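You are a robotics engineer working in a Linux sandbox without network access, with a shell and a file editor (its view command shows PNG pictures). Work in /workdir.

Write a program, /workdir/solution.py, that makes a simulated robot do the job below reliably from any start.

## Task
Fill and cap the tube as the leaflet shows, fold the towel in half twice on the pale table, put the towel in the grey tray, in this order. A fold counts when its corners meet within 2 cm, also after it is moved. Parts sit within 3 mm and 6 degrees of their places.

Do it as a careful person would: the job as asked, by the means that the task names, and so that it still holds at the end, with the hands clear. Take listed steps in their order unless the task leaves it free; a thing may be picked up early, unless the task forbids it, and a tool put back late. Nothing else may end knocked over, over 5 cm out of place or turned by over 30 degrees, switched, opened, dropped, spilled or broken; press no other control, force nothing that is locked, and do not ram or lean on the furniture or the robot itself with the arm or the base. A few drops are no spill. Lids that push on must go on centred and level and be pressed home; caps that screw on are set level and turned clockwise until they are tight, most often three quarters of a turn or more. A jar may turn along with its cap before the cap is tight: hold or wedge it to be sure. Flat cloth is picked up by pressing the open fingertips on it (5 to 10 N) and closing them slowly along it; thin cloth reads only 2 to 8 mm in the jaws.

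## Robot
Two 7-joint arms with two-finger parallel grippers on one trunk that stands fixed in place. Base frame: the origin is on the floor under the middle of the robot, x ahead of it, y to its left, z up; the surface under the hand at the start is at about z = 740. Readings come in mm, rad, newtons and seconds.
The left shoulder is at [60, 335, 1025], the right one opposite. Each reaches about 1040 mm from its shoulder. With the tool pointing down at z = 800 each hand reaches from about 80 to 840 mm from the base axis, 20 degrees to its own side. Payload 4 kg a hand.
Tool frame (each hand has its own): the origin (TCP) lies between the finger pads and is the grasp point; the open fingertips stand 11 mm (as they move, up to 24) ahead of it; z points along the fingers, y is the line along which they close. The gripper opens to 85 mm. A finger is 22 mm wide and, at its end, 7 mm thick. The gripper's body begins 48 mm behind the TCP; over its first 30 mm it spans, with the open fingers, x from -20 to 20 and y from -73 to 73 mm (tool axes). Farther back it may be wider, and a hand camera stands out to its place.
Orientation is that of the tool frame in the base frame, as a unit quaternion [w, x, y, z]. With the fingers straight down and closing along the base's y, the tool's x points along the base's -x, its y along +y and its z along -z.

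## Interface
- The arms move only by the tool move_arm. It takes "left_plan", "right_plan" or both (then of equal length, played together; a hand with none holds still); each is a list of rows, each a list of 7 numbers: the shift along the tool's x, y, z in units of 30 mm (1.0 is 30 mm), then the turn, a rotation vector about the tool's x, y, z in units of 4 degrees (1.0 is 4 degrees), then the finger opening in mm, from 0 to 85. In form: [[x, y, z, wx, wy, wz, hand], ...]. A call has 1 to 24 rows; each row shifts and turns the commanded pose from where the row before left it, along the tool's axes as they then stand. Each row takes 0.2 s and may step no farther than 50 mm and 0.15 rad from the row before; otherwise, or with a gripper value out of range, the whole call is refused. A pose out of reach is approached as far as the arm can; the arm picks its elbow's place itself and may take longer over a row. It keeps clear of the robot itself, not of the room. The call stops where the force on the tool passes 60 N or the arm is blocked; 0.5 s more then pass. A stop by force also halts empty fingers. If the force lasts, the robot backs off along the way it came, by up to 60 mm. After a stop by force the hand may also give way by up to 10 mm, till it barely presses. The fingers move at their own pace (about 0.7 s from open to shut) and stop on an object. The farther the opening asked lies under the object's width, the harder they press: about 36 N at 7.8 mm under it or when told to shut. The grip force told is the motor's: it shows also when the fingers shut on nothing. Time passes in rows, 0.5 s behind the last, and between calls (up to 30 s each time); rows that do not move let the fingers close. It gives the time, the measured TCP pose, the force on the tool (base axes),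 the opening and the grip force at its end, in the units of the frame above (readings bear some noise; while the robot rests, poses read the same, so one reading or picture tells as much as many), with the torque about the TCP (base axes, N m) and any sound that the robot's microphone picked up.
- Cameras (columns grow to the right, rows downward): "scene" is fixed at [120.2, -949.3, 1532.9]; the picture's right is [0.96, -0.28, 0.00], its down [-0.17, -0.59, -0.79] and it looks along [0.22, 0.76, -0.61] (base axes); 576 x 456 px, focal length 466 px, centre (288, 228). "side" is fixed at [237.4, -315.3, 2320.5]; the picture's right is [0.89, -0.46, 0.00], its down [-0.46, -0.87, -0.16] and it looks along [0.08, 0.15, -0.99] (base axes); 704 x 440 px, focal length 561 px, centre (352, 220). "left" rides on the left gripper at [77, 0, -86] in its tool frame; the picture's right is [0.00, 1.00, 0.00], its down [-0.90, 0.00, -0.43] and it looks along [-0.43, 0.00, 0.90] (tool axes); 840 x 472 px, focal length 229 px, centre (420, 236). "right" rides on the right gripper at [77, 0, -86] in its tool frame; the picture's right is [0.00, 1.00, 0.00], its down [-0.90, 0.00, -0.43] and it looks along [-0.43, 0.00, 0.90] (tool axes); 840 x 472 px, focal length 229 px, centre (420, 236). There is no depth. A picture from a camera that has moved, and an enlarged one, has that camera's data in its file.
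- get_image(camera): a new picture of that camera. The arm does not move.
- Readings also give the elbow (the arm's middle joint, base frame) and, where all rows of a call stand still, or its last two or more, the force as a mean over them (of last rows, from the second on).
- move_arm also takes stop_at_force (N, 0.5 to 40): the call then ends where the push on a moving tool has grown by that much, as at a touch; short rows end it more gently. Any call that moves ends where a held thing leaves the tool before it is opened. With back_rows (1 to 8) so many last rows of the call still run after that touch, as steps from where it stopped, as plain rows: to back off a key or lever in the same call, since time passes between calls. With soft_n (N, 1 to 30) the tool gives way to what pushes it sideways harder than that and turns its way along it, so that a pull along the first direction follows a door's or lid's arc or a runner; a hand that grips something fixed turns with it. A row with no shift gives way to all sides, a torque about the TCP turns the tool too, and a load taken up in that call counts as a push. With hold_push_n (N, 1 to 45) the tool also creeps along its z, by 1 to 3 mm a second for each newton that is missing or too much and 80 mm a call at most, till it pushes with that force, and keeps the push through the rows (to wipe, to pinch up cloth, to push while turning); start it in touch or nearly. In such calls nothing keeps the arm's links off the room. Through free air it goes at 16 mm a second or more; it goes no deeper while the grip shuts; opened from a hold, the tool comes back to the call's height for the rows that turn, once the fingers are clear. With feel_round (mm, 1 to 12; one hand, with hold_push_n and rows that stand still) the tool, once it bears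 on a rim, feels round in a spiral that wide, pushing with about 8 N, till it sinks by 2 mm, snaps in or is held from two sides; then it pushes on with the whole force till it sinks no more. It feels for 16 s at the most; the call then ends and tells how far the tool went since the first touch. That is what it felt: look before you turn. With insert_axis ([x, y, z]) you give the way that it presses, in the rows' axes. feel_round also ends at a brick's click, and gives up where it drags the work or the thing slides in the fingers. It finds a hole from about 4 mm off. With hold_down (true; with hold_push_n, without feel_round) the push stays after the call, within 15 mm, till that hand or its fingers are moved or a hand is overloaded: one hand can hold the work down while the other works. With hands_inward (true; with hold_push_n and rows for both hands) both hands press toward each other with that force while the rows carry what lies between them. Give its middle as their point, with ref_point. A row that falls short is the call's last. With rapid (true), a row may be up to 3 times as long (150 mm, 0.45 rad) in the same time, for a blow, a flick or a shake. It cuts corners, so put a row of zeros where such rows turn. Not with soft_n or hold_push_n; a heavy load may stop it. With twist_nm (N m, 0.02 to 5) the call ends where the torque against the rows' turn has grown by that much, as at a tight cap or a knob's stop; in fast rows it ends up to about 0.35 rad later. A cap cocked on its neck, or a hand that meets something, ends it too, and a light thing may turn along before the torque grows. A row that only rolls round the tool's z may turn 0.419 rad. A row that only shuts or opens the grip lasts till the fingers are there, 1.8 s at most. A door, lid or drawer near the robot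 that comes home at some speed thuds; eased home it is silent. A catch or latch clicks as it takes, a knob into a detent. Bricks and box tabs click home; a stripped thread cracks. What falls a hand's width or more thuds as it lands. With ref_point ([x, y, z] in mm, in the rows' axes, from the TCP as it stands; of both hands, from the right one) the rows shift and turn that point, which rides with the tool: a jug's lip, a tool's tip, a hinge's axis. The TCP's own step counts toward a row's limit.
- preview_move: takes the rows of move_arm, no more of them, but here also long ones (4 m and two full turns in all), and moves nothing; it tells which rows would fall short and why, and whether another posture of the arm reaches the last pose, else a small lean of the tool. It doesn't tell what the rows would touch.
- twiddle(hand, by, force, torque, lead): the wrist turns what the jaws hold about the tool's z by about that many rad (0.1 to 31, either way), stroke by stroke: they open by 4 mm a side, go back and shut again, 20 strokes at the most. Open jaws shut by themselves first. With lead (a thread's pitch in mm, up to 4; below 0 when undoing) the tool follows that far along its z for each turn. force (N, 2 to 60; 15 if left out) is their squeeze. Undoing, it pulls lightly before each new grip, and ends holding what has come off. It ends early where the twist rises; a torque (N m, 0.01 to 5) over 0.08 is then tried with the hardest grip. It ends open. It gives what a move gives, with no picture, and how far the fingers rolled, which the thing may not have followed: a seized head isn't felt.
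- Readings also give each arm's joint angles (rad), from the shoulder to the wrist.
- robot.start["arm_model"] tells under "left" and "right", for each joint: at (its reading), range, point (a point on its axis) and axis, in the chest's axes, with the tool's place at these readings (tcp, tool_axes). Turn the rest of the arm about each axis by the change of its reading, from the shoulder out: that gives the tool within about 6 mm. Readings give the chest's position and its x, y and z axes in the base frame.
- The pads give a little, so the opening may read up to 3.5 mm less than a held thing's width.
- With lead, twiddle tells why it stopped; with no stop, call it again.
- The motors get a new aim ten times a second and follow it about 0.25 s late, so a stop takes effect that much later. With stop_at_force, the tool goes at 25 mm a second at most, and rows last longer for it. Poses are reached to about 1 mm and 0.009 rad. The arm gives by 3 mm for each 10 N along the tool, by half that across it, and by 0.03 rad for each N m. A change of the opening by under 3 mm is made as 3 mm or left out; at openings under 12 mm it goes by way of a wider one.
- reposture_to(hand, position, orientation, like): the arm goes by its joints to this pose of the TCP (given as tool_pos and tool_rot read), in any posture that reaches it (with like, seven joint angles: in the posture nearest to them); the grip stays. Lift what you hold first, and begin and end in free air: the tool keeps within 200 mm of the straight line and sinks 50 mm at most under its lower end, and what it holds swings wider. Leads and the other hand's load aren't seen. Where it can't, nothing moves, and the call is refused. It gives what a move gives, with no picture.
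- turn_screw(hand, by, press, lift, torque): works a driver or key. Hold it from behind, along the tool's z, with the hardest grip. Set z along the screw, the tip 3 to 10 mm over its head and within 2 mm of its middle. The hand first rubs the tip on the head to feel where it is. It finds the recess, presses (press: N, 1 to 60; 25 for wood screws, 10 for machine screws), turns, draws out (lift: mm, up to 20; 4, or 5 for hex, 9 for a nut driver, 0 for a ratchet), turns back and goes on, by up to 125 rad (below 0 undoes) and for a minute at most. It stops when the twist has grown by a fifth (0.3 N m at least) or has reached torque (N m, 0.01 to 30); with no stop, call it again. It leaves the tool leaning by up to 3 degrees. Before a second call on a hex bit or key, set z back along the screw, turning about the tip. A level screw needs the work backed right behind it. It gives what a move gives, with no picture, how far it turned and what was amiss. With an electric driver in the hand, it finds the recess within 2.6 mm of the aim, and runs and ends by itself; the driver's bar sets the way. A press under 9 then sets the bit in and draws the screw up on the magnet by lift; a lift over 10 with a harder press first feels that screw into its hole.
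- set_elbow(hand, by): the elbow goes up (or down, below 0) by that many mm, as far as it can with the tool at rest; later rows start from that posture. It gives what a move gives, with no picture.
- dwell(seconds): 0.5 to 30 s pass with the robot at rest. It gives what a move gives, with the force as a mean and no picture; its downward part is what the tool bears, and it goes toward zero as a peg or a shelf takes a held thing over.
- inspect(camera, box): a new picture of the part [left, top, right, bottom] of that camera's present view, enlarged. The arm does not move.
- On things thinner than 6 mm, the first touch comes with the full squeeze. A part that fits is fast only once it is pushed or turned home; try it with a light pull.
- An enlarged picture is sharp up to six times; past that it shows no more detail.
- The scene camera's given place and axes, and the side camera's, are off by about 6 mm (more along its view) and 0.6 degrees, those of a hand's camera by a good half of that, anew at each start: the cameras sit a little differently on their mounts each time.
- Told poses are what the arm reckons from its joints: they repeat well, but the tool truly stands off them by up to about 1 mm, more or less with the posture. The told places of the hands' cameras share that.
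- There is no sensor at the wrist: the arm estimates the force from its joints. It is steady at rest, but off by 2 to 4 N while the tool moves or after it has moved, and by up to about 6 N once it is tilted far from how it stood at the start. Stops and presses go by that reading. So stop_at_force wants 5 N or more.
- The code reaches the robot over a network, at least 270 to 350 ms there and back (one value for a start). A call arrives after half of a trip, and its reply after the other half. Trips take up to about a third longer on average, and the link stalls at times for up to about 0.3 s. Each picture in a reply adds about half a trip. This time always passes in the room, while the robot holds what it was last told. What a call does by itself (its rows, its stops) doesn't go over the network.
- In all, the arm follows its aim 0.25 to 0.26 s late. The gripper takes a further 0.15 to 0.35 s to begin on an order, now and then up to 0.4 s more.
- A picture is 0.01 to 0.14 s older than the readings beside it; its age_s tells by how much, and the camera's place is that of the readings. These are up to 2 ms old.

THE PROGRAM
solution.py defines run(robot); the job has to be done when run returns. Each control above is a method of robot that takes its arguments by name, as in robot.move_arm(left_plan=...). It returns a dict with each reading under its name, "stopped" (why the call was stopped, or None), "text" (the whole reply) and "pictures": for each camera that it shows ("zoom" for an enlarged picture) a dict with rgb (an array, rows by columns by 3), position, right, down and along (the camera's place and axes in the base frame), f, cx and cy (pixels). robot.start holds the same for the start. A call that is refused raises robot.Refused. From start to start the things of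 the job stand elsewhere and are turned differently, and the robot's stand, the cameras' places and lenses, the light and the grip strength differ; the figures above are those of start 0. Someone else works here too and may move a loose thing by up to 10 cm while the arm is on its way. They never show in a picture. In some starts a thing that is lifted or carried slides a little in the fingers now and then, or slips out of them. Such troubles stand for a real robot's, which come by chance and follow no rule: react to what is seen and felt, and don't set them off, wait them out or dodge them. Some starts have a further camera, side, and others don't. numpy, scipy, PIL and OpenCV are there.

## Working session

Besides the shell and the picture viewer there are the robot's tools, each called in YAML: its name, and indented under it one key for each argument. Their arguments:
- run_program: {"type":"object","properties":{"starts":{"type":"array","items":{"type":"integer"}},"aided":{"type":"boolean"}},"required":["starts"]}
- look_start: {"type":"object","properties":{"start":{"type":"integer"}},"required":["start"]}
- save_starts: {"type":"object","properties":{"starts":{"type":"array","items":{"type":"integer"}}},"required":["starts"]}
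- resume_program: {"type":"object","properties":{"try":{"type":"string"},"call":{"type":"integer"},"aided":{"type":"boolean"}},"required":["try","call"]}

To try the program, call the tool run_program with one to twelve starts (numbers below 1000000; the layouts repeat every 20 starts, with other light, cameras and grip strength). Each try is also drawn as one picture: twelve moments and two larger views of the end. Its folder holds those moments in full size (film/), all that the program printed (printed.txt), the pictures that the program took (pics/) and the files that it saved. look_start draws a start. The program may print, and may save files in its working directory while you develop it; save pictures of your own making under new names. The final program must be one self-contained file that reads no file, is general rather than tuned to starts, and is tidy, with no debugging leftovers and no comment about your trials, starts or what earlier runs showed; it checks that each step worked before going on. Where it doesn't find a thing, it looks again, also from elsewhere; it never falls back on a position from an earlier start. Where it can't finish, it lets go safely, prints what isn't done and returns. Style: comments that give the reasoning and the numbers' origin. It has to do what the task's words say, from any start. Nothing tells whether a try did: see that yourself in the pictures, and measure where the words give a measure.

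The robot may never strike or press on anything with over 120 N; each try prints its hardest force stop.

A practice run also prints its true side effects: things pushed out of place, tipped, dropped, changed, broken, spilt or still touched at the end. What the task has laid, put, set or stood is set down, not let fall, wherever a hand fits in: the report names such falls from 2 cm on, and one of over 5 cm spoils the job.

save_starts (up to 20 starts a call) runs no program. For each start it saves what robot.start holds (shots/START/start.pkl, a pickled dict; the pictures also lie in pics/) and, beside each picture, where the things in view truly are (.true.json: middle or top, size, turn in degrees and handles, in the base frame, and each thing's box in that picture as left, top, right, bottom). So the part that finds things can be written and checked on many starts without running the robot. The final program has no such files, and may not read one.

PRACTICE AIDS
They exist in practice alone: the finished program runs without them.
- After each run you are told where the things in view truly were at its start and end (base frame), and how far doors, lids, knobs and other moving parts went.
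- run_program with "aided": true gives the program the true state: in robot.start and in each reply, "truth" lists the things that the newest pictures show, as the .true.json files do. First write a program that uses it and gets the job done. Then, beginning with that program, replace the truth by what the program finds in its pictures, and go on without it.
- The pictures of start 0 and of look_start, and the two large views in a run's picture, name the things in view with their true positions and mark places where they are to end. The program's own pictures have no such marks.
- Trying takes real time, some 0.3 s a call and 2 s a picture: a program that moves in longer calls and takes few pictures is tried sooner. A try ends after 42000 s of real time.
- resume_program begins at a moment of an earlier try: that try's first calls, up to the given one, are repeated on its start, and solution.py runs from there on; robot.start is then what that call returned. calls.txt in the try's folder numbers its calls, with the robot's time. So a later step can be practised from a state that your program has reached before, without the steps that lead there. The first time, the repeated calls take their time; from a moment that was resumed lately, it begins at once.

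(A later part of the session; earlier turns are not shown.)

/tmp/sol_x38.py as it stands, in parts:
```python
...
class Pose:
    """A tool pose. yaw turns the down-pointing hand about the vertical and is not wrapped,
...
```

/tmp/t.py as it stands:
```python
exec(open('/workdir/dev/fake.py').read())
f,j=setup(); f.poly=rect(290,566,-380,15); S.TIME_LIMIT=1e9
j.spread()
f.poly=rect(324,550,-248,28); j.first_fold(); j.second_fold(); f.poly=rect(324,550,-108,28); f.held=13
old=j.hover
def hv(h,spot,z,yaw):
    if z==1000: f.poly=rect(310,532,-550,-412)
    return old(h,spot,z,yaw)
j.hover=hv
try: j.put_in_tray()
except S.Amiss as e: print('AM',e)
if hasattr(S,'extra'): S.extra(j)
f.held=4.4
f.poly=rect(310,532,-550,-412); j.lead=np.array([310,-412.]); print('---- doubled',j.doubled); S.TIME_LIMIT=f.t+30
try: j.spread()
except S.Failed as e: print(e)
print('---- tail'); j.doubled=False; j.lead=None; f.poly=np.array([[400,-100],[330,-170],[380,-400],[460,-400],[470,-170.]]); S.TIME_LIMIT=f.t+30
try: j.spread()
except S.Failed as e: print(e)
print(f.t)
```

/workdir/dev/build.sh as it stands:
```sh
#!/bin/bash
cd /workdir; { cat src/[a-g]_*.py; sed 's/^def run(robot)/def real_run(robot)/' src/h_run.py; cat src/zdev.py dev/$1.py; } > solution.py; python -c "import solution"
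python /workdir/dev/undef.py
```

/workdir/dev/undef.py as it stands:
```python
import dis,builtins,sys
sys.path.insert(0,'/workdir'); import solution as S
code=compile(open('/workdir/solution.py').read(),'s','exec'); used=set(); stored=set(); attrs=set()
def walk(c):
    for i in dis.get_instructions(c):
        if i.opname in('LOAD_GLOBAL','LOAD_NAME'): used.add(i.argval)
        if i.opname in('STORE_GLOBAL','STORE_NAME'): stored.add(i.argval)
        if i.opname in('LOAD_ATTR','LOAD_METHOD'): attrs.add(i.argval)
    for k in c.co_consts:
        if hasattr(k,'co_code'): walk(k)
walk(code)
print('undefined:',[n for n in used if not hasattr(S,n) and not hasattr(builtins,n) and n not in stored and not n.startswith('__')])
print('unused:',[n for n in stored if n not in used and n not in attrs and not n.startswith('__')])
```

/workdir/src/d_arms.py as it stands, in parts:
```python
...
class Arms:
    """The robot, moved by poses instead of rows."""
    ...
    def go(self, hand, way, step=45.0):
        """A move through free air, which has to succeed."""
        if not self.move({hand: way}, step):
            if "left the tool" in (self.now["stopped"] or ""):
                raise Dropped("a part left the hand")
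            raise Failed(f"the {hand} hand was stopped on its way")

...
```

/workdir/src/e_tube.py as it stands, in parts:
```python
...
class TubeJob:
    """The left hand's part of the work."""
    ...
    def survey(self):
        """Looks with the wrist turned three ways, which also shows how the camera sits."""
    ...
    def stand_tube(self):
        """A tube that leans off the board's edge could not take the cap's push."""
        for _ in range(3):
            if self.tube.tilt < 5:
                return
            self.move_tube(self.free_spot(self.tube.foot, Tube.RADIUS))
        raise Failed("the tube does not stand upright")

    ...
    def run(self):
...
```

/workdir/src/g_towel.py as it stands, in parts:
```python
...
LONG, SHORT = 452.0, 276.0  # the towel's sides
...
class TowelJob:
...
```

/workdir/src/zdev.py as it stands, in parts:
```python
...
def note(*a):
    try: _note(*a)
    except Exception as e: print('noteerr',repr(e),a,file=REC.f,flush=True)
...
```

```bash
cd /workdir && cat > dev/x44.py <<'EOF'
def job(robot):
    LIMIT[0]=470
    arms=Arms(robot)
    arms.go("right", Pose([400, -400, 1080], -10))
    tj=TubeJob(arms); tj.survey(); tj.stand_tube()
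    j=TowelJob(arms,tj.board,tj.tube)
    j.run()
    note('@DONE',j.gap)
EOF
sed -i 's/j.first_fold(); j.second_fold();/j.second_fold(j.first_fold());/' /tmp/t.py
dev/build.sh x44; python /tmp/t.py 2>&1 | tail -60
```

```text
undefined: ['STATES']
unused: ['green', 'DEV', 'clear', 'true_corners', 'resumed', 'GATE', 'real_run']
#4 t7 @heap False None <291,-380 a89 r300/425 C> <566,-380 a89 r430/299 C> <566,15 a90 r294/425 C> <291,15 a90 r428/293 C> | 566,15,0 290,15,0 290,-380,0 566,-380,0
#8 t16 @corner left <289,15 a90 r432/182 C> | 566,15,0 290,15,0 290,-380,0 566,-380,0
#9 t16 @corner right <566,16 a89 r301/427 C> | 566,15,0 290,15,0 290,-380,0 566,-380,0
#12 t21 @pinched left right | 566,15,0 290,15,0 290,-380,0 566,-380,0 | l 304,3,-1 w4.4/30 r 551,3,-1 w4.4/30
#16 t31 @hanging | 550,28,0 324,28,0 324,-248,0 550,-248,0 | l 297,13,435 w4.4/30 r 297,-233,435 w4.4/30
#19 t35 @landed <322,30 a90 r222/243 C> <322,-246 a90 r245/294 C> | 550,28,0 324,28,0 324,-248,0 550,-248,0
#22 t39 @landed <323,30 a90 r164/246 C> <323,-246 a90 r246/297 C> | 550,28,0 324,28,0 324,-248,0 550,-248,0
#23 t41 @down | 550,28,0 324,28,0 324,-248,0 550,-248,0 | l 358,23,14 w4.4/30 r 358,-224,14 w4.4/30
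#24 t43 @opened | 550,28,0 324,28,0 324,-248,0 550,-248,0 | 
#27 t48 @FOLD1 | 550,28,0 324,28,0 324,-248,0 550,-248,0
#30 t49 @gap 9.2 [ 333.2 -242.8] [ 324.5 -246. ] [ 326.1 -247.6] | 550,28,0 324,28,0 324,-248,0 550,-248,0
#30 t49 bite 4.8 43.0
#35 t62 corners [550.4  28. ] [323.9  28. ] [ 324.7 -248.1] [ 550.8 -247.9] sides [226.6 276.1 226.1 275.9] box [276. 227.] fill 99.6 creases 0
#40 t72 @edge [ 324.6 -247.3] [ 550.1 -247.2] | 550,28,0 324,28,0 324,-248,0 550,-248,0
#43 t77 @pinched left right | 550,28,0 324,28,0 324,-248,0 550,-248,0 | l 343,-233,0 w4.4/30 r 529,-233,0 w4.4/30
#44 t78 @lifted left right | 550,28,0 324,28,0 324,-248,0 550,-248,0 | l 343,-233,35 w4.4/30 r 529,-233,35 w4.4/30
#47 t81 @edge [325.  28.] [551.  28.] | 550,28,0 324,28,0 324,-248,0 550,-248,0
#47 t81 step [325.   27.3]
#50 t83 @edge [323.9  28.9] [550.9  28.2] | 550,28,0 324,28,0 324,-248,0 550,-248,0
#50 t83 step [323.9  27.9]
#51 t85 @down | 550,28,0 324,28,0 324,-248,0 550,-248,0 | l 342,-11,29 w4.4/30 r 528,-11,29 w4.4/30
#53 t88 @FOLD2 | 550,28,0 324,28,0 324,-248,0 550,-248,0 MAX 357
#58 t102 corners [547.  26.] [327.7  26. ] [ 328.5 -106. ] [ 547. -106.] sides [219.3 132.  218.6 132. ] box [219.5 132. ] fill 99.7 creases 0
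#61 t104 @gap 6.9 [329.7  23.4] [324.3  27.7] [325.4  28.9] | 550,28,0 324,28,0 324,-108,0 550,-108,0
#63 t107 @seen [325.  29.] | 550,28,0 324,28,0 324,-108,0 550,-108,0
#66 t112 @pinched right | 550,28,0 324,28,0 324,-108,0 550,-108,0 | r 347,-25,-4 w13.0/30
#67 t114 @lifted right | 550,28,0 324,28,0 324,-108,0 550,-108,0 | r 347,-25,31 w13.0/30
#69 t122 @hanging | 550,28,0 324,28,0 324,-108,0 550,-108,0 | l 400,310,303 w70.0/30 r 416,-465,254 w13.0/30
#70 t122 tray [ 419.5 -473.5] [148.5  96.5] -0.0
#73 t131 @down | 550,28,0 324,28,0 324,-108,0 550,-108,0 | l 400,310,303 w70.0/30 r 360,-458,17 w13.0/30
#76 t136 @MOVED laid | 550,28,0 324,28,0 324,-108,0 550,-108,0
#77 t141 @TRAY | 550,28,0 324,28,0 324,-108,0 550,-108,0 MAX 264
#79 t143 corners [ 528.  -410.1] [ 314.9 -409.9] [ 315.1 -542.9] [ 528.  -543.1] sides [213.1 133.  212.9 133. ] box [213. 133.] fill 100.0 creases 0
#82 t145 @gap 8.3 [ 316.3 -416.3] [ 309.3 -411.8] [ 311.  -410.1] | 532,-412,0 310,-412,0 310,-550,0 532,-550,0
#82 t145 inside [-33.1 -32.9 -28.1 -27.9]
---- doubled True
#87 t153 @heap True [ 310. -412.] <310,-551 a90 r238/150 C> <533,-551 a90 r150/237 C> <533,-411 a90 r238/149 C> <310,-411 a90 r151/237 C> | 532,-412,0 310,-412,0 310,-550,0 532,-550,0
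#89 t155 tip <310,-411 a90 r149/237 C> 34
#92 t160 @pinched right | 532,-412,0 310,-412,0 310,-550,0 532,-550,0 | r 355,-436,0 w4.4/30
#98 t175 tailend [ 406.2 -413. ] -23.0
the time ran out
---- tail
#107 t192 @heap False None <379,-399 a99 r87/268 C> <463,-399 a87 r283/85 C> <401,-100 a89 r109/111 C> <332,-170 a122 r253/107> | 400,-100,0 330,-170,0 380,-400,0 460,-400,0
#109 t194 tip <400,-100 a90 r110/109 C> 70
#112 t200 @pinched right | 400,-100,0 330,-170,0 380,-400,0 460,-400,0 | r 400,-125,-7 w4.4/30
#118 t214 tailend [ 400.7 -101.3] 288.7
#118 t214 @tail -70.0 <400,-100 a89 r111/111 C> d290 a45 e0 <400,-100 a89 r111/111 C> d290 a44 e1 | 400,-100,0 330,-170,0 380,-400,0 460,-400,0
#125 t230 tailend [ 400.7 -101.3] 288.7
#125 t230 @tail -28.0 <400,-100 a89 r111/111 C> d290 a45 e0 <400,-100 a89 r111/111 C> d290 a44 e1 | 400,-100,0 330,-170,0 380,-400,0 460,-400,0
#132 t247 tailend [ 400.7 -101.3] 288.7
#132 t247 @tail -110.0 <400,-100 a89 r111/111 C> d290 a45 e0 <400,-100 a89 r111/111 C> d290 a44 e1 | 400,-100,0 330,-170,0 380,-400,0 460,-400,0
the time ran out
257.6
```

```bash
cd /workdir && cat src/e_tube.py
```

```text
# ---------------------------------------------------------------- filling and capping the tube

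CAMERA = np.array([77.0, 0, -86])  # in the tool's axes
NEST = 26.5  # how much higher each shuttle sits than the one under it
FLOOR = 3.5  # the thickness of the tube's floor


class TubeJob:
    """The left hand's part of the work."""

    def __init__(self, arms):
        self.arms, self.board, self.tube = arms, None, None
        self.shuttles, self.cap = [], None  # as last seen standing or lying about
        self.count = 0  # of the shuttles in the tube
        self.height_known = False

    # -- looking

    def hover(self, spot, z, yaw, lean=(0, 0)):
        """Takes the camera over a spot, with the TCP at height z, and looks."""
        pose = Pose(at(spot, z), yaw, lean)
        pose = pose.but(by=-(pose.axes @ CAMERA)[:2])
        while strain("left", pose) > 0.5 and pose.p[0] < 450:
            pose = pose.but(by=(10, 0))
        here = self.arms.pose("left")
        self.arms.go("left", [here.but(z=max(here.p[2], min(z, 985))), pose])
        self.arms.raise_elbow("left")
        return self.arms.look("left")

    def lookouts(self):
        """Places over and around the board to look from, each with the wrist's yaw."""
        return [(self.board.centre + np.array(offset) @ self.board.axes, yaw) for offset, yaw in
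                (((-10, 0), 10), ((60, -70), 100), ((100, -20), 190), ((150, 90), 200), ((0, 110), 240), ((30, -160), 120))]

    def survey(self):
        """Looks with the wrist turned three ways, which also shows how the camera sits."""
        self.board = find_board(self.arms.look("left")) or find_board(self.hover((400, 230), 1120, 10))
        if self.board is None:
            raise Failed("the board with the tube was not found")
        views = [self.hover(spot, 1020, yaw) for spot, yaw in self.lookouts()[:3]]
        shuttles = [(view, shuttle.fitted([view], 0.1)) for view in views for shuttle in find_shuttles(view)]
        self.arms.mount["left"] = camera_mount([(view, np.array([s.foot, s.top])) for view, s in shuttles if s.seen > 0.6])
        note('mount', self.arms.mount["left"])
        self.board = next(filter(None, map(find_board, views[::-1])), self.board)
        self.tube = find_tube(views)[0]
        self.locate_tube(190)
        views[2].remount(self.arms.mount["left"])
        self.shuttles, self.cap = self.standing(views[2]), find_cap(views[2])

    def standing(self, view):
        found = [s.fitted([view]) for s in find_shuttles(view) if length((s.foot - self.tube.foot)[:2]) > 55]
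        return [s for s in found if s.shares[0] > 0.3 and s.tilt < 30]

    def loose_shuttles(self, view):
        """From afar a standing shuttle may pass for a fallen one, so those are asked for last."""
        return self.standing(view) or find_fallen(view, [self.tube], self.board)

    def measure_shuttle(self, view, expected):
        """The shuttle at or near the expected one, from close by; None if there is none."""
        def off(shuttle):
            return length((shuttle.foot + shuttle.top - expected.foot - expected.top)[:2]) / 2

        standing = self.standing(view)
        for guess in sorted((s for s in standing if off(s) < 130), key=off):
            if off(guess) > 40 and expected.tilt > 45:
                break
            shuttle = guess.fitted([self.arms.enlarge("left", view, [guess.foot, guess.top], 45)], 1.5)
            note('shuttle', shuttle)
            if shuttle.seen > 0.5:
                return shuttle
            standing.remove(guess)
        fallen = [s for s in find_fallen(view, standing + [self.tube], self.board) if off(s) < 130]
        note('fallen', *fallen)
        return min(fallen, key=off, default=None)

    def look_for(self, find):
        """Goes from one lookout to the next till find(view) gives something."""
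        lookouts = self.lookouts()
        for spot, yaw in lookouts[2:] + lookouts[1::-1]:
            found = find(self.hover(spot, 1020, yaw))
            if found:
                return found
        return None

    def measure_tube(self, view, guess):
        """Measures the tube near a guess and counts what is in it. False unless the rim shows."""
        close = self.arms.enlarge("left", view, [guess.top, guess.foot], 55)
        tube = guess.fitted([close]) if guess.tilt > 5 else guess
        if tube.tilt < 5:
            # Upright, it stands on the board as long as its middle is over it.
            ground = BOARD if self.board.distance(tube.top) < 0 else TABLE
            tube = Tube(at(tube.top, ground)).fitted([close], 1.5 if self.height_known else 8, 0.01)
            if not self.height_known and tube.shares[0] > 0.6:
                # The rim's size tells the camera's height, which turning the wrist hardly shows.
                self.arms.mount["left"][:3] += (ground - tube.foot[2]) * UP @ close.axes
                self.height_known = True
                note('dz', ground - tube.foot[2])
            tube.foot[2] = ground
        note('tube', tube)
        if tube.shares[0] < 0.45:
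            return False
        self.tube = tube
        # The top shuttle looks a tenth larger with each one under it.
        tops = [Shuttle(self.seat(n), tube.axis).fitted([close], 1.5, 3).shares for n in range(4)]
        scores = [1.7] + [2 * skirt + cork for skirt, cork in tops]
        self.count = int(np.argmax(scores))
        note('count', self.count, np.array(scores))
        return True

    def seat(self, under):
        """Where the foot of a shuttle sits in the tube, with so many under it."""
        return self.tube.foot + (FLOOR + NEST * under) * self.tube.axis

    def locate_tube(self, yaw, lean=(0, 0), z=1000):
        """Measures the tube from right above, where its rim shows best. If it is not where it
        was, goes where the picture suggests, then round about."""
        last = self.tube.top[:2]
        for spot in [last] + [last + 80 * toward(a) for a in (180, 90, 270, 0)]:
            view = self.hover(spot, z, yaw, lean)
            if spot is last and self.measure_tube(view, self.tube):
                return
            guess, score = find_tube([view])
            note('search', guess, score)
            if score > 0.62:
                view = self.hover(guess.top, z, yaw, lean)
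                guess, score = find_tube([view])
                if score > 0.62 and self.measure_tube(view, guess):
                    return
        raise Failed("the tube was not found")

    # -- taking

    def clearance(self, pose, taking):
        """Between the hand and the parts, each taken for a cylinder, but for the one at `taking`."""
        def from_part(part):
            points = pose.to_base(HAND_SHAPE) - part.foot
            along = points @ part.axis
            beside = np.linalg.norm(points - along[:, None] * part.axis, axis=1) - part.RADIUS
            return np.max([beside, along - part.HEIGHT - (0 if part is self.tube else 15), -along], axis=0).min()

        parts = [self.tube] + [p for p in self.shuttles + [self.cap] if p and length(p.top - taking) > 35]
        return min(map(from_part, parts))

    def easiest(self, poses):
        """The best of these poses to take something by, and its cost."""
        def cost(pose):
            return (strain("left", pose) + strain("left", pose.but(by=(0, 0, 100))) + length(pose.lean) / 15
                    + max(0, 15 - self.clearance(pose, pose.p)) / 2 + abs(pose.yaw - 150) / 60)

        return min(poses, key=cost)

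    def from_above(self, point, axis, yaws, leans):
        """The hand leans only about its closing line, so that the pads stay flat on the thing
        and do not twist it."""
        return self.easiest([Pose.of(point, swing(UP, axis) @ Pose(point, yaw).axes @ turn([0, lean, 0]), yaw)
                             for yaw in yaws for lean in leans])

    def over(self, grasp, opening, lowest=0):
        """Brings the open hand 75 mm above a grasp, by way of the height that clears the tube."""
        self.arms.opening["left"] = opening
        here = self.arms.pose("left")
        high = self.tube.top[2] + 50
        if length((here.p - grasp.p)[:2]) > 25 or abs(here.yaw - grasp.yaw) > 10:
            self.arms.go("left", [here.but(z=max(high, here.p[2])), grasp.but(z=high)])
            self.arms.raise_elbow("left")
        self.arms.go("left", grasp.but(z=max(grasp.p[2] + 75, lowest)))
        return self.arms.look("left")

    def across_cork(self, shuttle, yaw, lean=0):
        """The grasp of a fallen shuttle, the fingers leaning toward its skirt. Their tips pass
        the middle of the cork by 7 mm, or as far as the ground lets them."""
        pose = Pose(shuttle.top - 2 * shuttle.axis, yaw, -lean * unit(shuttle.axis[:2]))
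        past = min(8, (Shuttle.TOP_RADIUS - 1.5 - 11 * np.sin(np.radians(lean))) / np.cos(np.radians(lean)))
        return pose.but(by=(past - finger_reach(25)) * pose.axes[:, 2])

    def shuttle_grasp(self, shuttle, yaws):
        if shuttle.tilt < 45:
            # With the TCP about level with the cork's crown, the pads lie on its straight side.
            # The last shuttle is held higher, so that the hand can bring it down to its seat.
            point = shuttle.top + (14 if self.count == 3 else 10) * shuttle.axis
            return self.from_above(point, shuttle.axis, yaws, np.arange(-25, 26, 5))
        yaw = heading(shuttle.axis) % 180
        return self.easiest([self.across_cork(shuttle, y) for y in (yaw, yaw + 180) if 5 < y < 300 and min(abs(y - np.array(yaws))) < 45])

    def approach(self, shuttle):
        """Looks at a shuttle from above its grasp till it is found where it was expected.
        Returns the shuttle and the grasp, or None twice."""
        for _ in range(4):
            grasp = self.shuttle_grasp(shuttle, np.arange(15, 271, 15))
            expected, shuttle = shuttle, self.measure_shuttle(self.over(grasp, 55, 890), shuttle)
            if shuttle is None:
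                break
            if length(shuttle.top - expected.top) < 15 and angle_between(shuttle.axis, expected.axis) < 20:
                return shuttle, self.shuttle_grasp(shuttle, [grasp.yaw])
        return None, None

    def take_cork(self, shuttle, grasp):
        """Returns the shuttle in the tool's axes; raises Dropped if it isn't between the pads."""
        note('grasp', grasp.p, grasp.yaw, grasp.lean, self.clearance(grasp, shuttle.top), strain('left', grasp))
        self.arms.opening["left"] = 55 if shuttle.tilt < 45 else 45
        self.arms.go("left", grasp.but(by=(0, 0, 35)), 25)
        self.arms.move({"left": grasp}, 10, stop_at_force=10)
        if self.arms.pose("left").p[2] < grasp.p[2] + 4:
            self.arms.fingers(["left"], [17])
        if not 20.5 < self.arms.width("left") < 29:
            raise Dropped("the cork is not between the pads")
        grasp = self.arms.pose("left")
        return HeldShuttle(grasp.to_tool(shuttle.foot), shuttle.axis @ grasp.axes)

    def set_down(self, pose, opening):
        """Lowers what is held to a pose, or till it touches, lets go and rises."""
        self.arms.go("left", pose.but(by=(0, 0, 15)), 25)
        self.arms.move({"left": pose}, 4, stop_at_force=6)
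        self.arms.fingers(["left"], [opening])
        self.arms.go("left", self.arms.pose("left").but(by=(0, 0, 70)), 20)

    def righting(self, foot, way):
        """For a shuttle that lies with its skirt toward the heading `way`: the grasp, and the
        pose that stands it on foot. The hand has to swing by the 105 degrees that the shuttle
        lies from upright. Turning the wrist round in between keeps it on the robot's right of
        the shuttle both times, away from the wall."""
        lying = Shuttle(at(foot[:2] + 35 * toward(way), foot[2] + 30.6), at(-69.3 * toward(way), -18))
        grasp = self.across_cork(lying, way + 180, 40)
        stand = Pose(foot, way, 65 * toward(way))
        return lying, grasp, stand.but(by=-stand.axes @ grasp.to_tool(lying.foot))

    def stand_shuttle(self, shuttle, grasp):
        """Lays a fallen shuttle where there is room for a leaning hand, and stands it up there."""
        if self.clearance(grasp, shuttle.top) < 5 and length((shuttle.top - self.tube.foot)[:2]) < 160:
            self.move_tube(self.free_spot(self.tube.foot, Tube.RADIUS, shuttle))
            return

        def room(place):
            lying, *poses = self.righting(*place)
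            crowd = [length((p.foot - place[0])[:2]) - 110 for p in self.shuttles + [self.cap, self.tube] if p]
            return min(30, *crowd, *(self.clearance(pose, shuttle.top) - 20 * strain("left", pose) for pose in poses)) - abs(place[1] - 80) / 10

        spots = [at(self.board.centre + np.array([a, b]) @ self.board.axes, BOARD) for a in range(-90, 91, 20) for b in (-40, 0, 40)]
        foot, way = max(((spot, way) for spot in spots for way in (50, 65, 80, 95, 110)), key=room)
        lying = self.righting(foot, way)[0]
        note('righting', foot, way, room((foot, way)))
        held = self.take_cork(shuttle, grasp)
        down = self.across_cork(lying, way if held.foot[0] < 0 else way + 180)
        high = self.tube.top[2] + 70
        self.arms.go("left", [grasp.but(z=high), down.but(z=high)], 35)
        self.set_down(down.but(by=(0, 0, 2)), 45)
        shuttle = self.measure_shuttle(self.over(self.across_cork(lying, way + 180), 55, 890), lying)
        if shuttle is None or angle_between(shuttle.axis, lying.axis) > 25 or length(shuttle.top - lying.top) > 25:
            return
        grasp = self.across_cork(shuttle, heading(shuttle.axis) % 360, 40)
        self.arms.go("left", grasp.but(z=890))
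        held = self.take_cork(shuttle, grasp)
        stand = self.righting(foot, way)[2]
        self.arms.go("left", [grasp.but(z=890), grasp.but(z=high, lean=(0, 0)), stand.but(z=high + 40, lean=(0, 0)), stand.but(z=high)], 35)
        self.set_down(self.placing(held, foot + 2 * UP), 45)
        note('stood')
        self.arms.go("left", [stand.but(z=high), stand.but(z=high + 40, lean=(0, 0))])

    def in_hand(self, held, least=0):
        """Measures a held part anew, as things may slide in the fingers; a change under `least`
        is taken for an error. Returns the part and the enlarged picture."""
        pose, view = self.arms.pose("left"), self.arms.look("left")
        part = type(held)(pose.to_base(held.foot), pose.axes @ held.axis)
        close = self.arms.enlarge("left", view, [part.foot, part.top], 55)
        tries = (type(held)(part.foot - slid * UP, part.axis).fitted([close]) for slid in (0, 8))
        part = max(tries, key=lambda p: p.shares.sum())
        note('inhand', part)
        if self.arms.width("left") < self.arms.opening["left"] + 3:
            raise Dropped("the hand is empty")
        if part.shares[0] > 0.3 and length(pose.to_tool(part.foot) - held.foot) > least:
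            held = type(held)(pose.to_tool(part.foot), part.axis @ pose.axes)
        return held, close

    def placing(self, held, foot, axis=UP):
        """The pose, nearest to the present one, that has the held part's foot and axis there."""
        here = self.arms.pose("left")
        axes = swing(here.axes @ held.axis, axis) @ here.axes
        return Pose.of(foot - axes @ held.foot, axes, here.yaw)

    def carry_to_tube(self, held, gap):
        """Carries a part to `gap` above the rim. Returns it as it is then held."""
        here = self.arms.pose("left")
        upright = self.placing(held, at(here.to_base(held.foot), self.tube.top[2] + 35))
        # The way bends away from the shoulder once the part is above the shuttles.
        out = upright.but(p=[max(upright.p[0], min(380, self.tube.top[0] - 130))])
        self.arms.go("left", [here.but(by=(0, 0, 20)), upright.but(z=max(upright.p[2] - 90, here.p[2] + 20)), out], 35)
        for least_seen in (0.2, 0.08, 0):  # the part may hide the rim, which matters less if the tube stays put
            self.locate_tube(upright.yaw, upright.lean, upright.p[2])
            held = self.in_hand(held)[0]
            self.arms.settle("left", self.placing(held, self.tube.top + 25 * self.tube.axis, self.tube.axis))
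            self.arms.settle("left", self.placing(held, self.tube.top + gap * self.tube.axis, self.tube.axis))
            # Part and rim side by side in one picture share the camera's errors. The rim
            # behind the cap's edge pulls that 3 mm aside.
            held, close = self.in_hand(held, 5 if isinstance(held, Cap) else 0)
            tube = self.tube.fitted([close], 1, 0.01)
            note('rim', tube)
            if tube.shares[0] > least_seen:
                self.tube = tube if tube.shares[0] > 0.6 else self.tube
                return held
        raise Failed("the tube was not found under the hand")

    def insert_shuttle(self, held):
        """Lowers the shuttle on the tube's axis till it sits on the others, or as deep as the
        hand fits: its knuckles meet the rim when the TCP is 13 mm under it."""
        axis = self.tube.axis
        pose = self.placing(held, self.seat(self.count), axis)
        pose = pose.but(by=axis * max(0, (self.tube.top - pose.p) @ axis - 10))
        self.arms.go("left", pose.but(by=axis * ((self.arms.pose("left").p - pose.p) @ axis)))
        self.arms.go("left", pose.but(by=12 * axis), 20)
        self.arms.settle("left", pose)
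        note('release', pose.p, self.arms.pose("left").p)
        self.arms.fingers(["left"], [32])
        if self.arms.width("left") < 30.5 or length((pose.p - self.tube.top)[:2]) > 5:
            # Off the axis, the open fingers may wedge in the mouth and take the tube along.
            pose = pose.but(p=self.tube.top[:2], by=3 * UP)
            self.arms.go("left", pose, 4)
        self.arms.go("left", pose.but(by=60 * axis), 25)

    def fill(self):
        for _ in range(12):
            if not self.shuttles:
                self.locate_tube(np.clip(self.arms.yaw["left"], 100, 200))
                if self.count == 4:
                    return
                self.shuttles = self.look_for(self.loose_shuttles)
                if not self.shuttles:
                    break
            # The standing ones go first, which makes room for the fallen.
            shuttle = min(self.shuttles, key=lambda s: (s.tilt > 45, length(s.foot - self.tube.foot)))
            self.shuttles.remove(shuttle)
            try:
                shuttle, grasp = self.approach(shuttle)
                if shuttle and shuttle.tilt < 45:
                    held = self.take_cork(shuttle, grasp)
                    self.insert_shuttle(self.carry_to_tube(held, 6))
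                    self.count += 1
                    note('inserted', self.count)
                    continue
                if shuttle:
                    self.stand_shuttle(shuttle, grasp)
            except Dropped:
                note('LOST', self.arms.now['stopped'])
                self.withdraw()
            self.shuttles = []
        raise Failed("not all four shuttles are in the tube")

    def withdraw(self):
        self.arms.fingers(["left"], [np.clip(self.arms.width("left") + 12, 55, 85)])
        here = self.arms.pose("left")
        self.arms.go("left", [here.but(z=max(here.p[2], 1000)), here.but(z=max(here.p[2], 1000), lean=(0, 0))])

    def free_spot(self, near, radius, shunned=None):
        """The nearest place where a round thing stands level and clear of the other parts."""
        spots = near[:2] + np.mgrid[-200:201:4, -200:201:4].reshape(2, -1).T
        edge = self.board.distance(spots)
        cost = np.linalg.norm(spots - near[:2], axis=1) + 200 * (edge > 0) + 3 * np.maximum(0, 420 - spots[:, 0])
        cost[abs(edge) < radius + 6] = np.inf
        for other in self.shuttles + [self.cap, shunned]:
            if other:
                gap = 75 if other is shunned else 25
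                cost += 9 * np.maximum(0, radius + other.RADIUS + gap - np.linalg.norm(spots - (other.foot + other.top)[:2] / 2, axis=1))
        return at(spots[cost.argmin()], BOARD if edge[cost.argmin()] < 0 else TABLE)

    def move_tube(self, spot):
        """Takes the tube by its rim and stands it on a spot."""
        self.arms.opening["left"] = 85
        self.locate_tube(150)
        tube = self.tube
        # The pads close along any lean, so they set the tube straight in the hand.
        yaw = (heading(tube.axis) - 90 - 100) % 180 + 100 if tube.tilt > 5 else 150
        grasp = Pose.of(tube.top - 12 * tube.axis, swing(UP, tube.axis) @ Pose(tube.top, yaw).axes, yaw)
        self.arms.settle("left", grasp.but(by=45 * tube.axis))
        if self.arms.move({"left": grasp}, 10, stop_at_force=6) and self.arms.fingers(["left"], [72]) and self.arms.width("left") > 73:
            note('tube gripped')
            grasp = self.arms.pose("left")
            held = Tube(grasp.to_tool(tube.foot), tube.axis @ grasp.axes)
            lift = 20 if length(spot - tube.foot) < 80 else 95  # a long way leads over the shuttles
            self.arms.move({"left": [grasp.but(by=(0, 0, lift)), self.placing(held, spot + lift * UP)]}, 15)
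            self.tube = Tube(spot)
            self.set_down(self.placing(held, spot - 3 * UP), 85)
        else:
            self.withdraw()
        self.locate_tube(yaw)

    def stand_tube(self):
        """A tube that leans off the board's edge could not take the cap's push."""
        for _ in range(3):
            if self.tube.tilt < 5:
                return
            self.move_tube(self.free_spot(self.tube.foot, Tube.RADIUS))
        raise Failed("the tube does not stand upright")

    def take_cap(self):
        """Takes the cap by its handle; returns it in the tool's axes, or None."""
        view = self.hover(self.cap.foot + [40, 0, 0], 980, 150)
        for _ in range(4):
            cap = self.cap = find_cap(view)
            if cap is None:
                return None
            close = self.arms.enlarge("left", view, [cap.foot], 55)
            edge = self.board.distance(cap.foot)
            # It can only lean where it overhangs the board's edge.
            cap = cap.fitted([close], 2) if -5 < edge < Cap.RADIUS else Cap(at(cap.foot, BOARD if edge < 0 else TABLE)).fitted([close], 1, 0.01)
            bar = cap.bar_heading(close)
            note('cap', cap, bar, edge)
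            # The fingertips come to 3 mm above the disc.
            grasp = self.from_above(cap.top + 28 * cap.axis, cap.axis, [y for y in (bar - 180, bar, bar + 180) if 10 < y < 290], [-10, 0, 10])
            if length(self.arms.pose("left").p - grasp.p) < 85:
                break
            view = self.over(grasp, 40)
        else:
            return None
        note('grasp', grasp.p, grasp.yaw, grasp.lean, self.clearance(grasp, grasp.p), strain('left', grasp))
        self.arms.go("left", grasp.but(by=(0, 0, 25)), 20)
        self.arms.move({"left": grasp}, 10, stop_at_force=10)
        self.arms.fingers(["left"], [0])
        grasp = self.arms.pose("left")
        return Cap(grasp.to_tool(cap.foot), cap.axis @ grasp.axes) if 6 < self.arms.width("left") < 14 else None

    def hook_cap(self, held):
        """Set down flat, the cap jams on the rim unless it is true to a millimetre. So one edge
        goes down outside the rim first, is drawn in against it, and the rest swings level."""
        rim = self.tube.top
        level = self.placing(held, rim)
        side = unit(level.axes[:, 1] * [1, 1, 0])
        hook = rim + Tube.RADIUS * side

        def tilted(angle, out, up):
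            tilt = turn(angle * np.cross(UP, side))
            return Pose.of(hook + tilt @ (level.p - hook) + out * side + up * UP, tilt @ level.axes, level.yaw)

        self.arms.settle("left", tilted(7, 4, 5))
        self.arms.go("left", [tilted(7, 4, -3), tilted(7, -1.5, -3.5), tilted(3.5, -1.5, -3.5), tilted(0, -1, -3.5), tilted(0, 0, -4)], 2)
        note('levelled')

    def press_cap(self, held, forces):
        """Pushes harder and harder till the cap clicks; more would only drag the tube about.
        Returns whether it clicked, and how far its edge then was under the rim."""
        for force in forces:
            self.arms.fingers(["left"], [0] * 4, hold_push_n=force)
            sunk = self.tube.top[2] - self.arms.pose("left").to_base(held.foot)[2]
            clicked = "snap" in self.arms.now["text"]
            note('push', force, clicked, sunk)
            if clicked or not -3 < sunk < 18:
                break
        self.arms.fingers(["left"], [0] * 4, hold_push_n=2)
        note('eased')
        return clicked, sunk

    def put_cap_on(self):
        for _ in range(5):
            self.cap = self.cap or self.look_for(find_cap)
            if self.cap is None:
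                break
            try:
                held = self.take_cap()
                if held and self.seat_cap(held):
                    return
            except Dropped:
                pass
            note('LOST', self.arms.now['stopped'])
            self.withdraw()
            self.cap = None
        raise Failed("the cap is not on the tube")

    def seat_cap(self, held):
        for _ in range(3):
            held = self.carry_to_tube(held, 25)
            self.hook_cap(held)
            clicked, sunk = self.press_cap(held, (10, 18, 26))
            if not clicked and -3 < sunk < 18:
                # If it is cocked in the mouth, it levels itself when the fingers let go.
                self.arms.fingers(["left"], [25])
                self.arms.fingers(["left"], [0])
                clicked, sunk = self.press_cap(held, (10, 18, 26, 35, 45))
            if clicked:
                self.arms.fingers(["left"], [30])
                note('open')
                self.arms.go("left", self.arms.pose("left").but(by=(0, 0, 60)), 20)
                return True
            self.arms.go("left", self.placing(held, at(self.arms.pose("left").to_base(held.foot), self.tube.top[2] + 30)), 10)
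        raise Failed("the cap did not click home")

    def lay_aside(self):
        """Sets down what the hand may still hold, on a free spot if it gets there, and rises."""
        here = self.arms.pose("left")
        if self.arms.width("left") > self.arms.opening["left"] + 1:
            high = here.but(z=max(here.p[2], self.tube.top[2] + 100))
            spot = self.free_spot(here.p, Cap.RADIUS, self.tube)
            self.arms.move({"left": [high, high.but(p=spot[:2])]}, 25)
            self.arms.move({"left": self.arms.pose("left").but(z=spot[2] + 25)}, 5, stop_at_force=6)
        with suppress(Failed, Dropped):
            self.withdraw()
        self.shuttles, self.cap = [], None

    def run(self):
        self.arms.go("right", Pose([400, -400, 1080], -10))  # out of the left hand's way
        self.survey()
        for tries_left in (2, 1, 0):
            try:
                self.stand_tube()
                self.fill()
                self.stand_tube()
                self.put_cap_on()
                break
            except (Failed, Dropped, ValueError) as trouble:  # the last from a picture with nothing to measure
                note('TUBEFAIL', trouble)
                self.lay_aside()
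                if not tries_left:
                    raise
                print(f"Going on with the tube after a setback: {trouble}.")
        self.arms.go("left", self.arms.pose("left").but(z=1040))
        note('end')
```

```bash
cd /workdir && ls runs | tail -3 && tail -12 solution.py
```

```text
043_start117
043_start118
043_start119
    note('lane',j.far,j.left)
    return j,st['stage']
def true_corners():
    return np.array([t for t in REC.truth if t['name']=='towel'][0]['own_corners'],float)
def job(robot):
    LIMIT[0]=470
    arms=Arms(robot)
    arms.go("right", Pose([400, -400, 1080], -10))
    tj=TubeJob(arms); tj.survey(); tj.stand_tube()
    j=TowelJob(arms,tj.board,tj.tube)
    j.run()
    note('@DONE',j.gap)
```

```bash
cd /workdir && for s in runs/043_*; do echo $s $(grep -c "would meet" $s/log.txt) $(grep -c "SHORT" $s/log.txt) $(grep " lane " $s/log.txt | head -1 | cut -c1-60); done
```

```text
runs/043_start100 0 0 #179 t243 lane 555 75.7 [ 650. -110.] [1. 0.]
runs/043_start102 0 1 #164 t235 lane 552.9 32.3 [ 647. -110.] [ 1. -0.3]
runs/043_start104 0 0 #157 t215 lane 555 48.0 [ 724. -110.] [1. 0.2]
runs/043_start106 0 0 #169 t243 lane 555 17.9 [ 675. -110.] [ 1. -0.3]
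runs/043_start108 0 0 #228 t326 lane 555 99.7 [ 677. -110.] [ 1. -0.2]
runs/043_start109 3 2 #157 t232 lane 555 76.2 [ 660. -110.] [ 1. -0.1]
runs/043_start114 0 1 #184 t274 lane 510.4 57.9 [ 594. -110.] [1. 0.2]
runs/043_start115 0 0 #166 t239 lane 555 9.6 [ 648. -110.] [1. 0.]
runs/043_start116 0 0 #176 t237 lane 555 1.2 [ 673. -110.] [1. 0.1]
runs/043_start117 0 20 #168 t237 lane 555 117.2 [ 726. -110.] [1. 0.]
runs/043_start118 0 0 #159 t230 lane 555 36.8 [ 635. -110.] [1. 0.2]
runs/043_start119 2 2 #158 t218 lane 555 53.1 [ 692. -110.] [1. 0.3]
```

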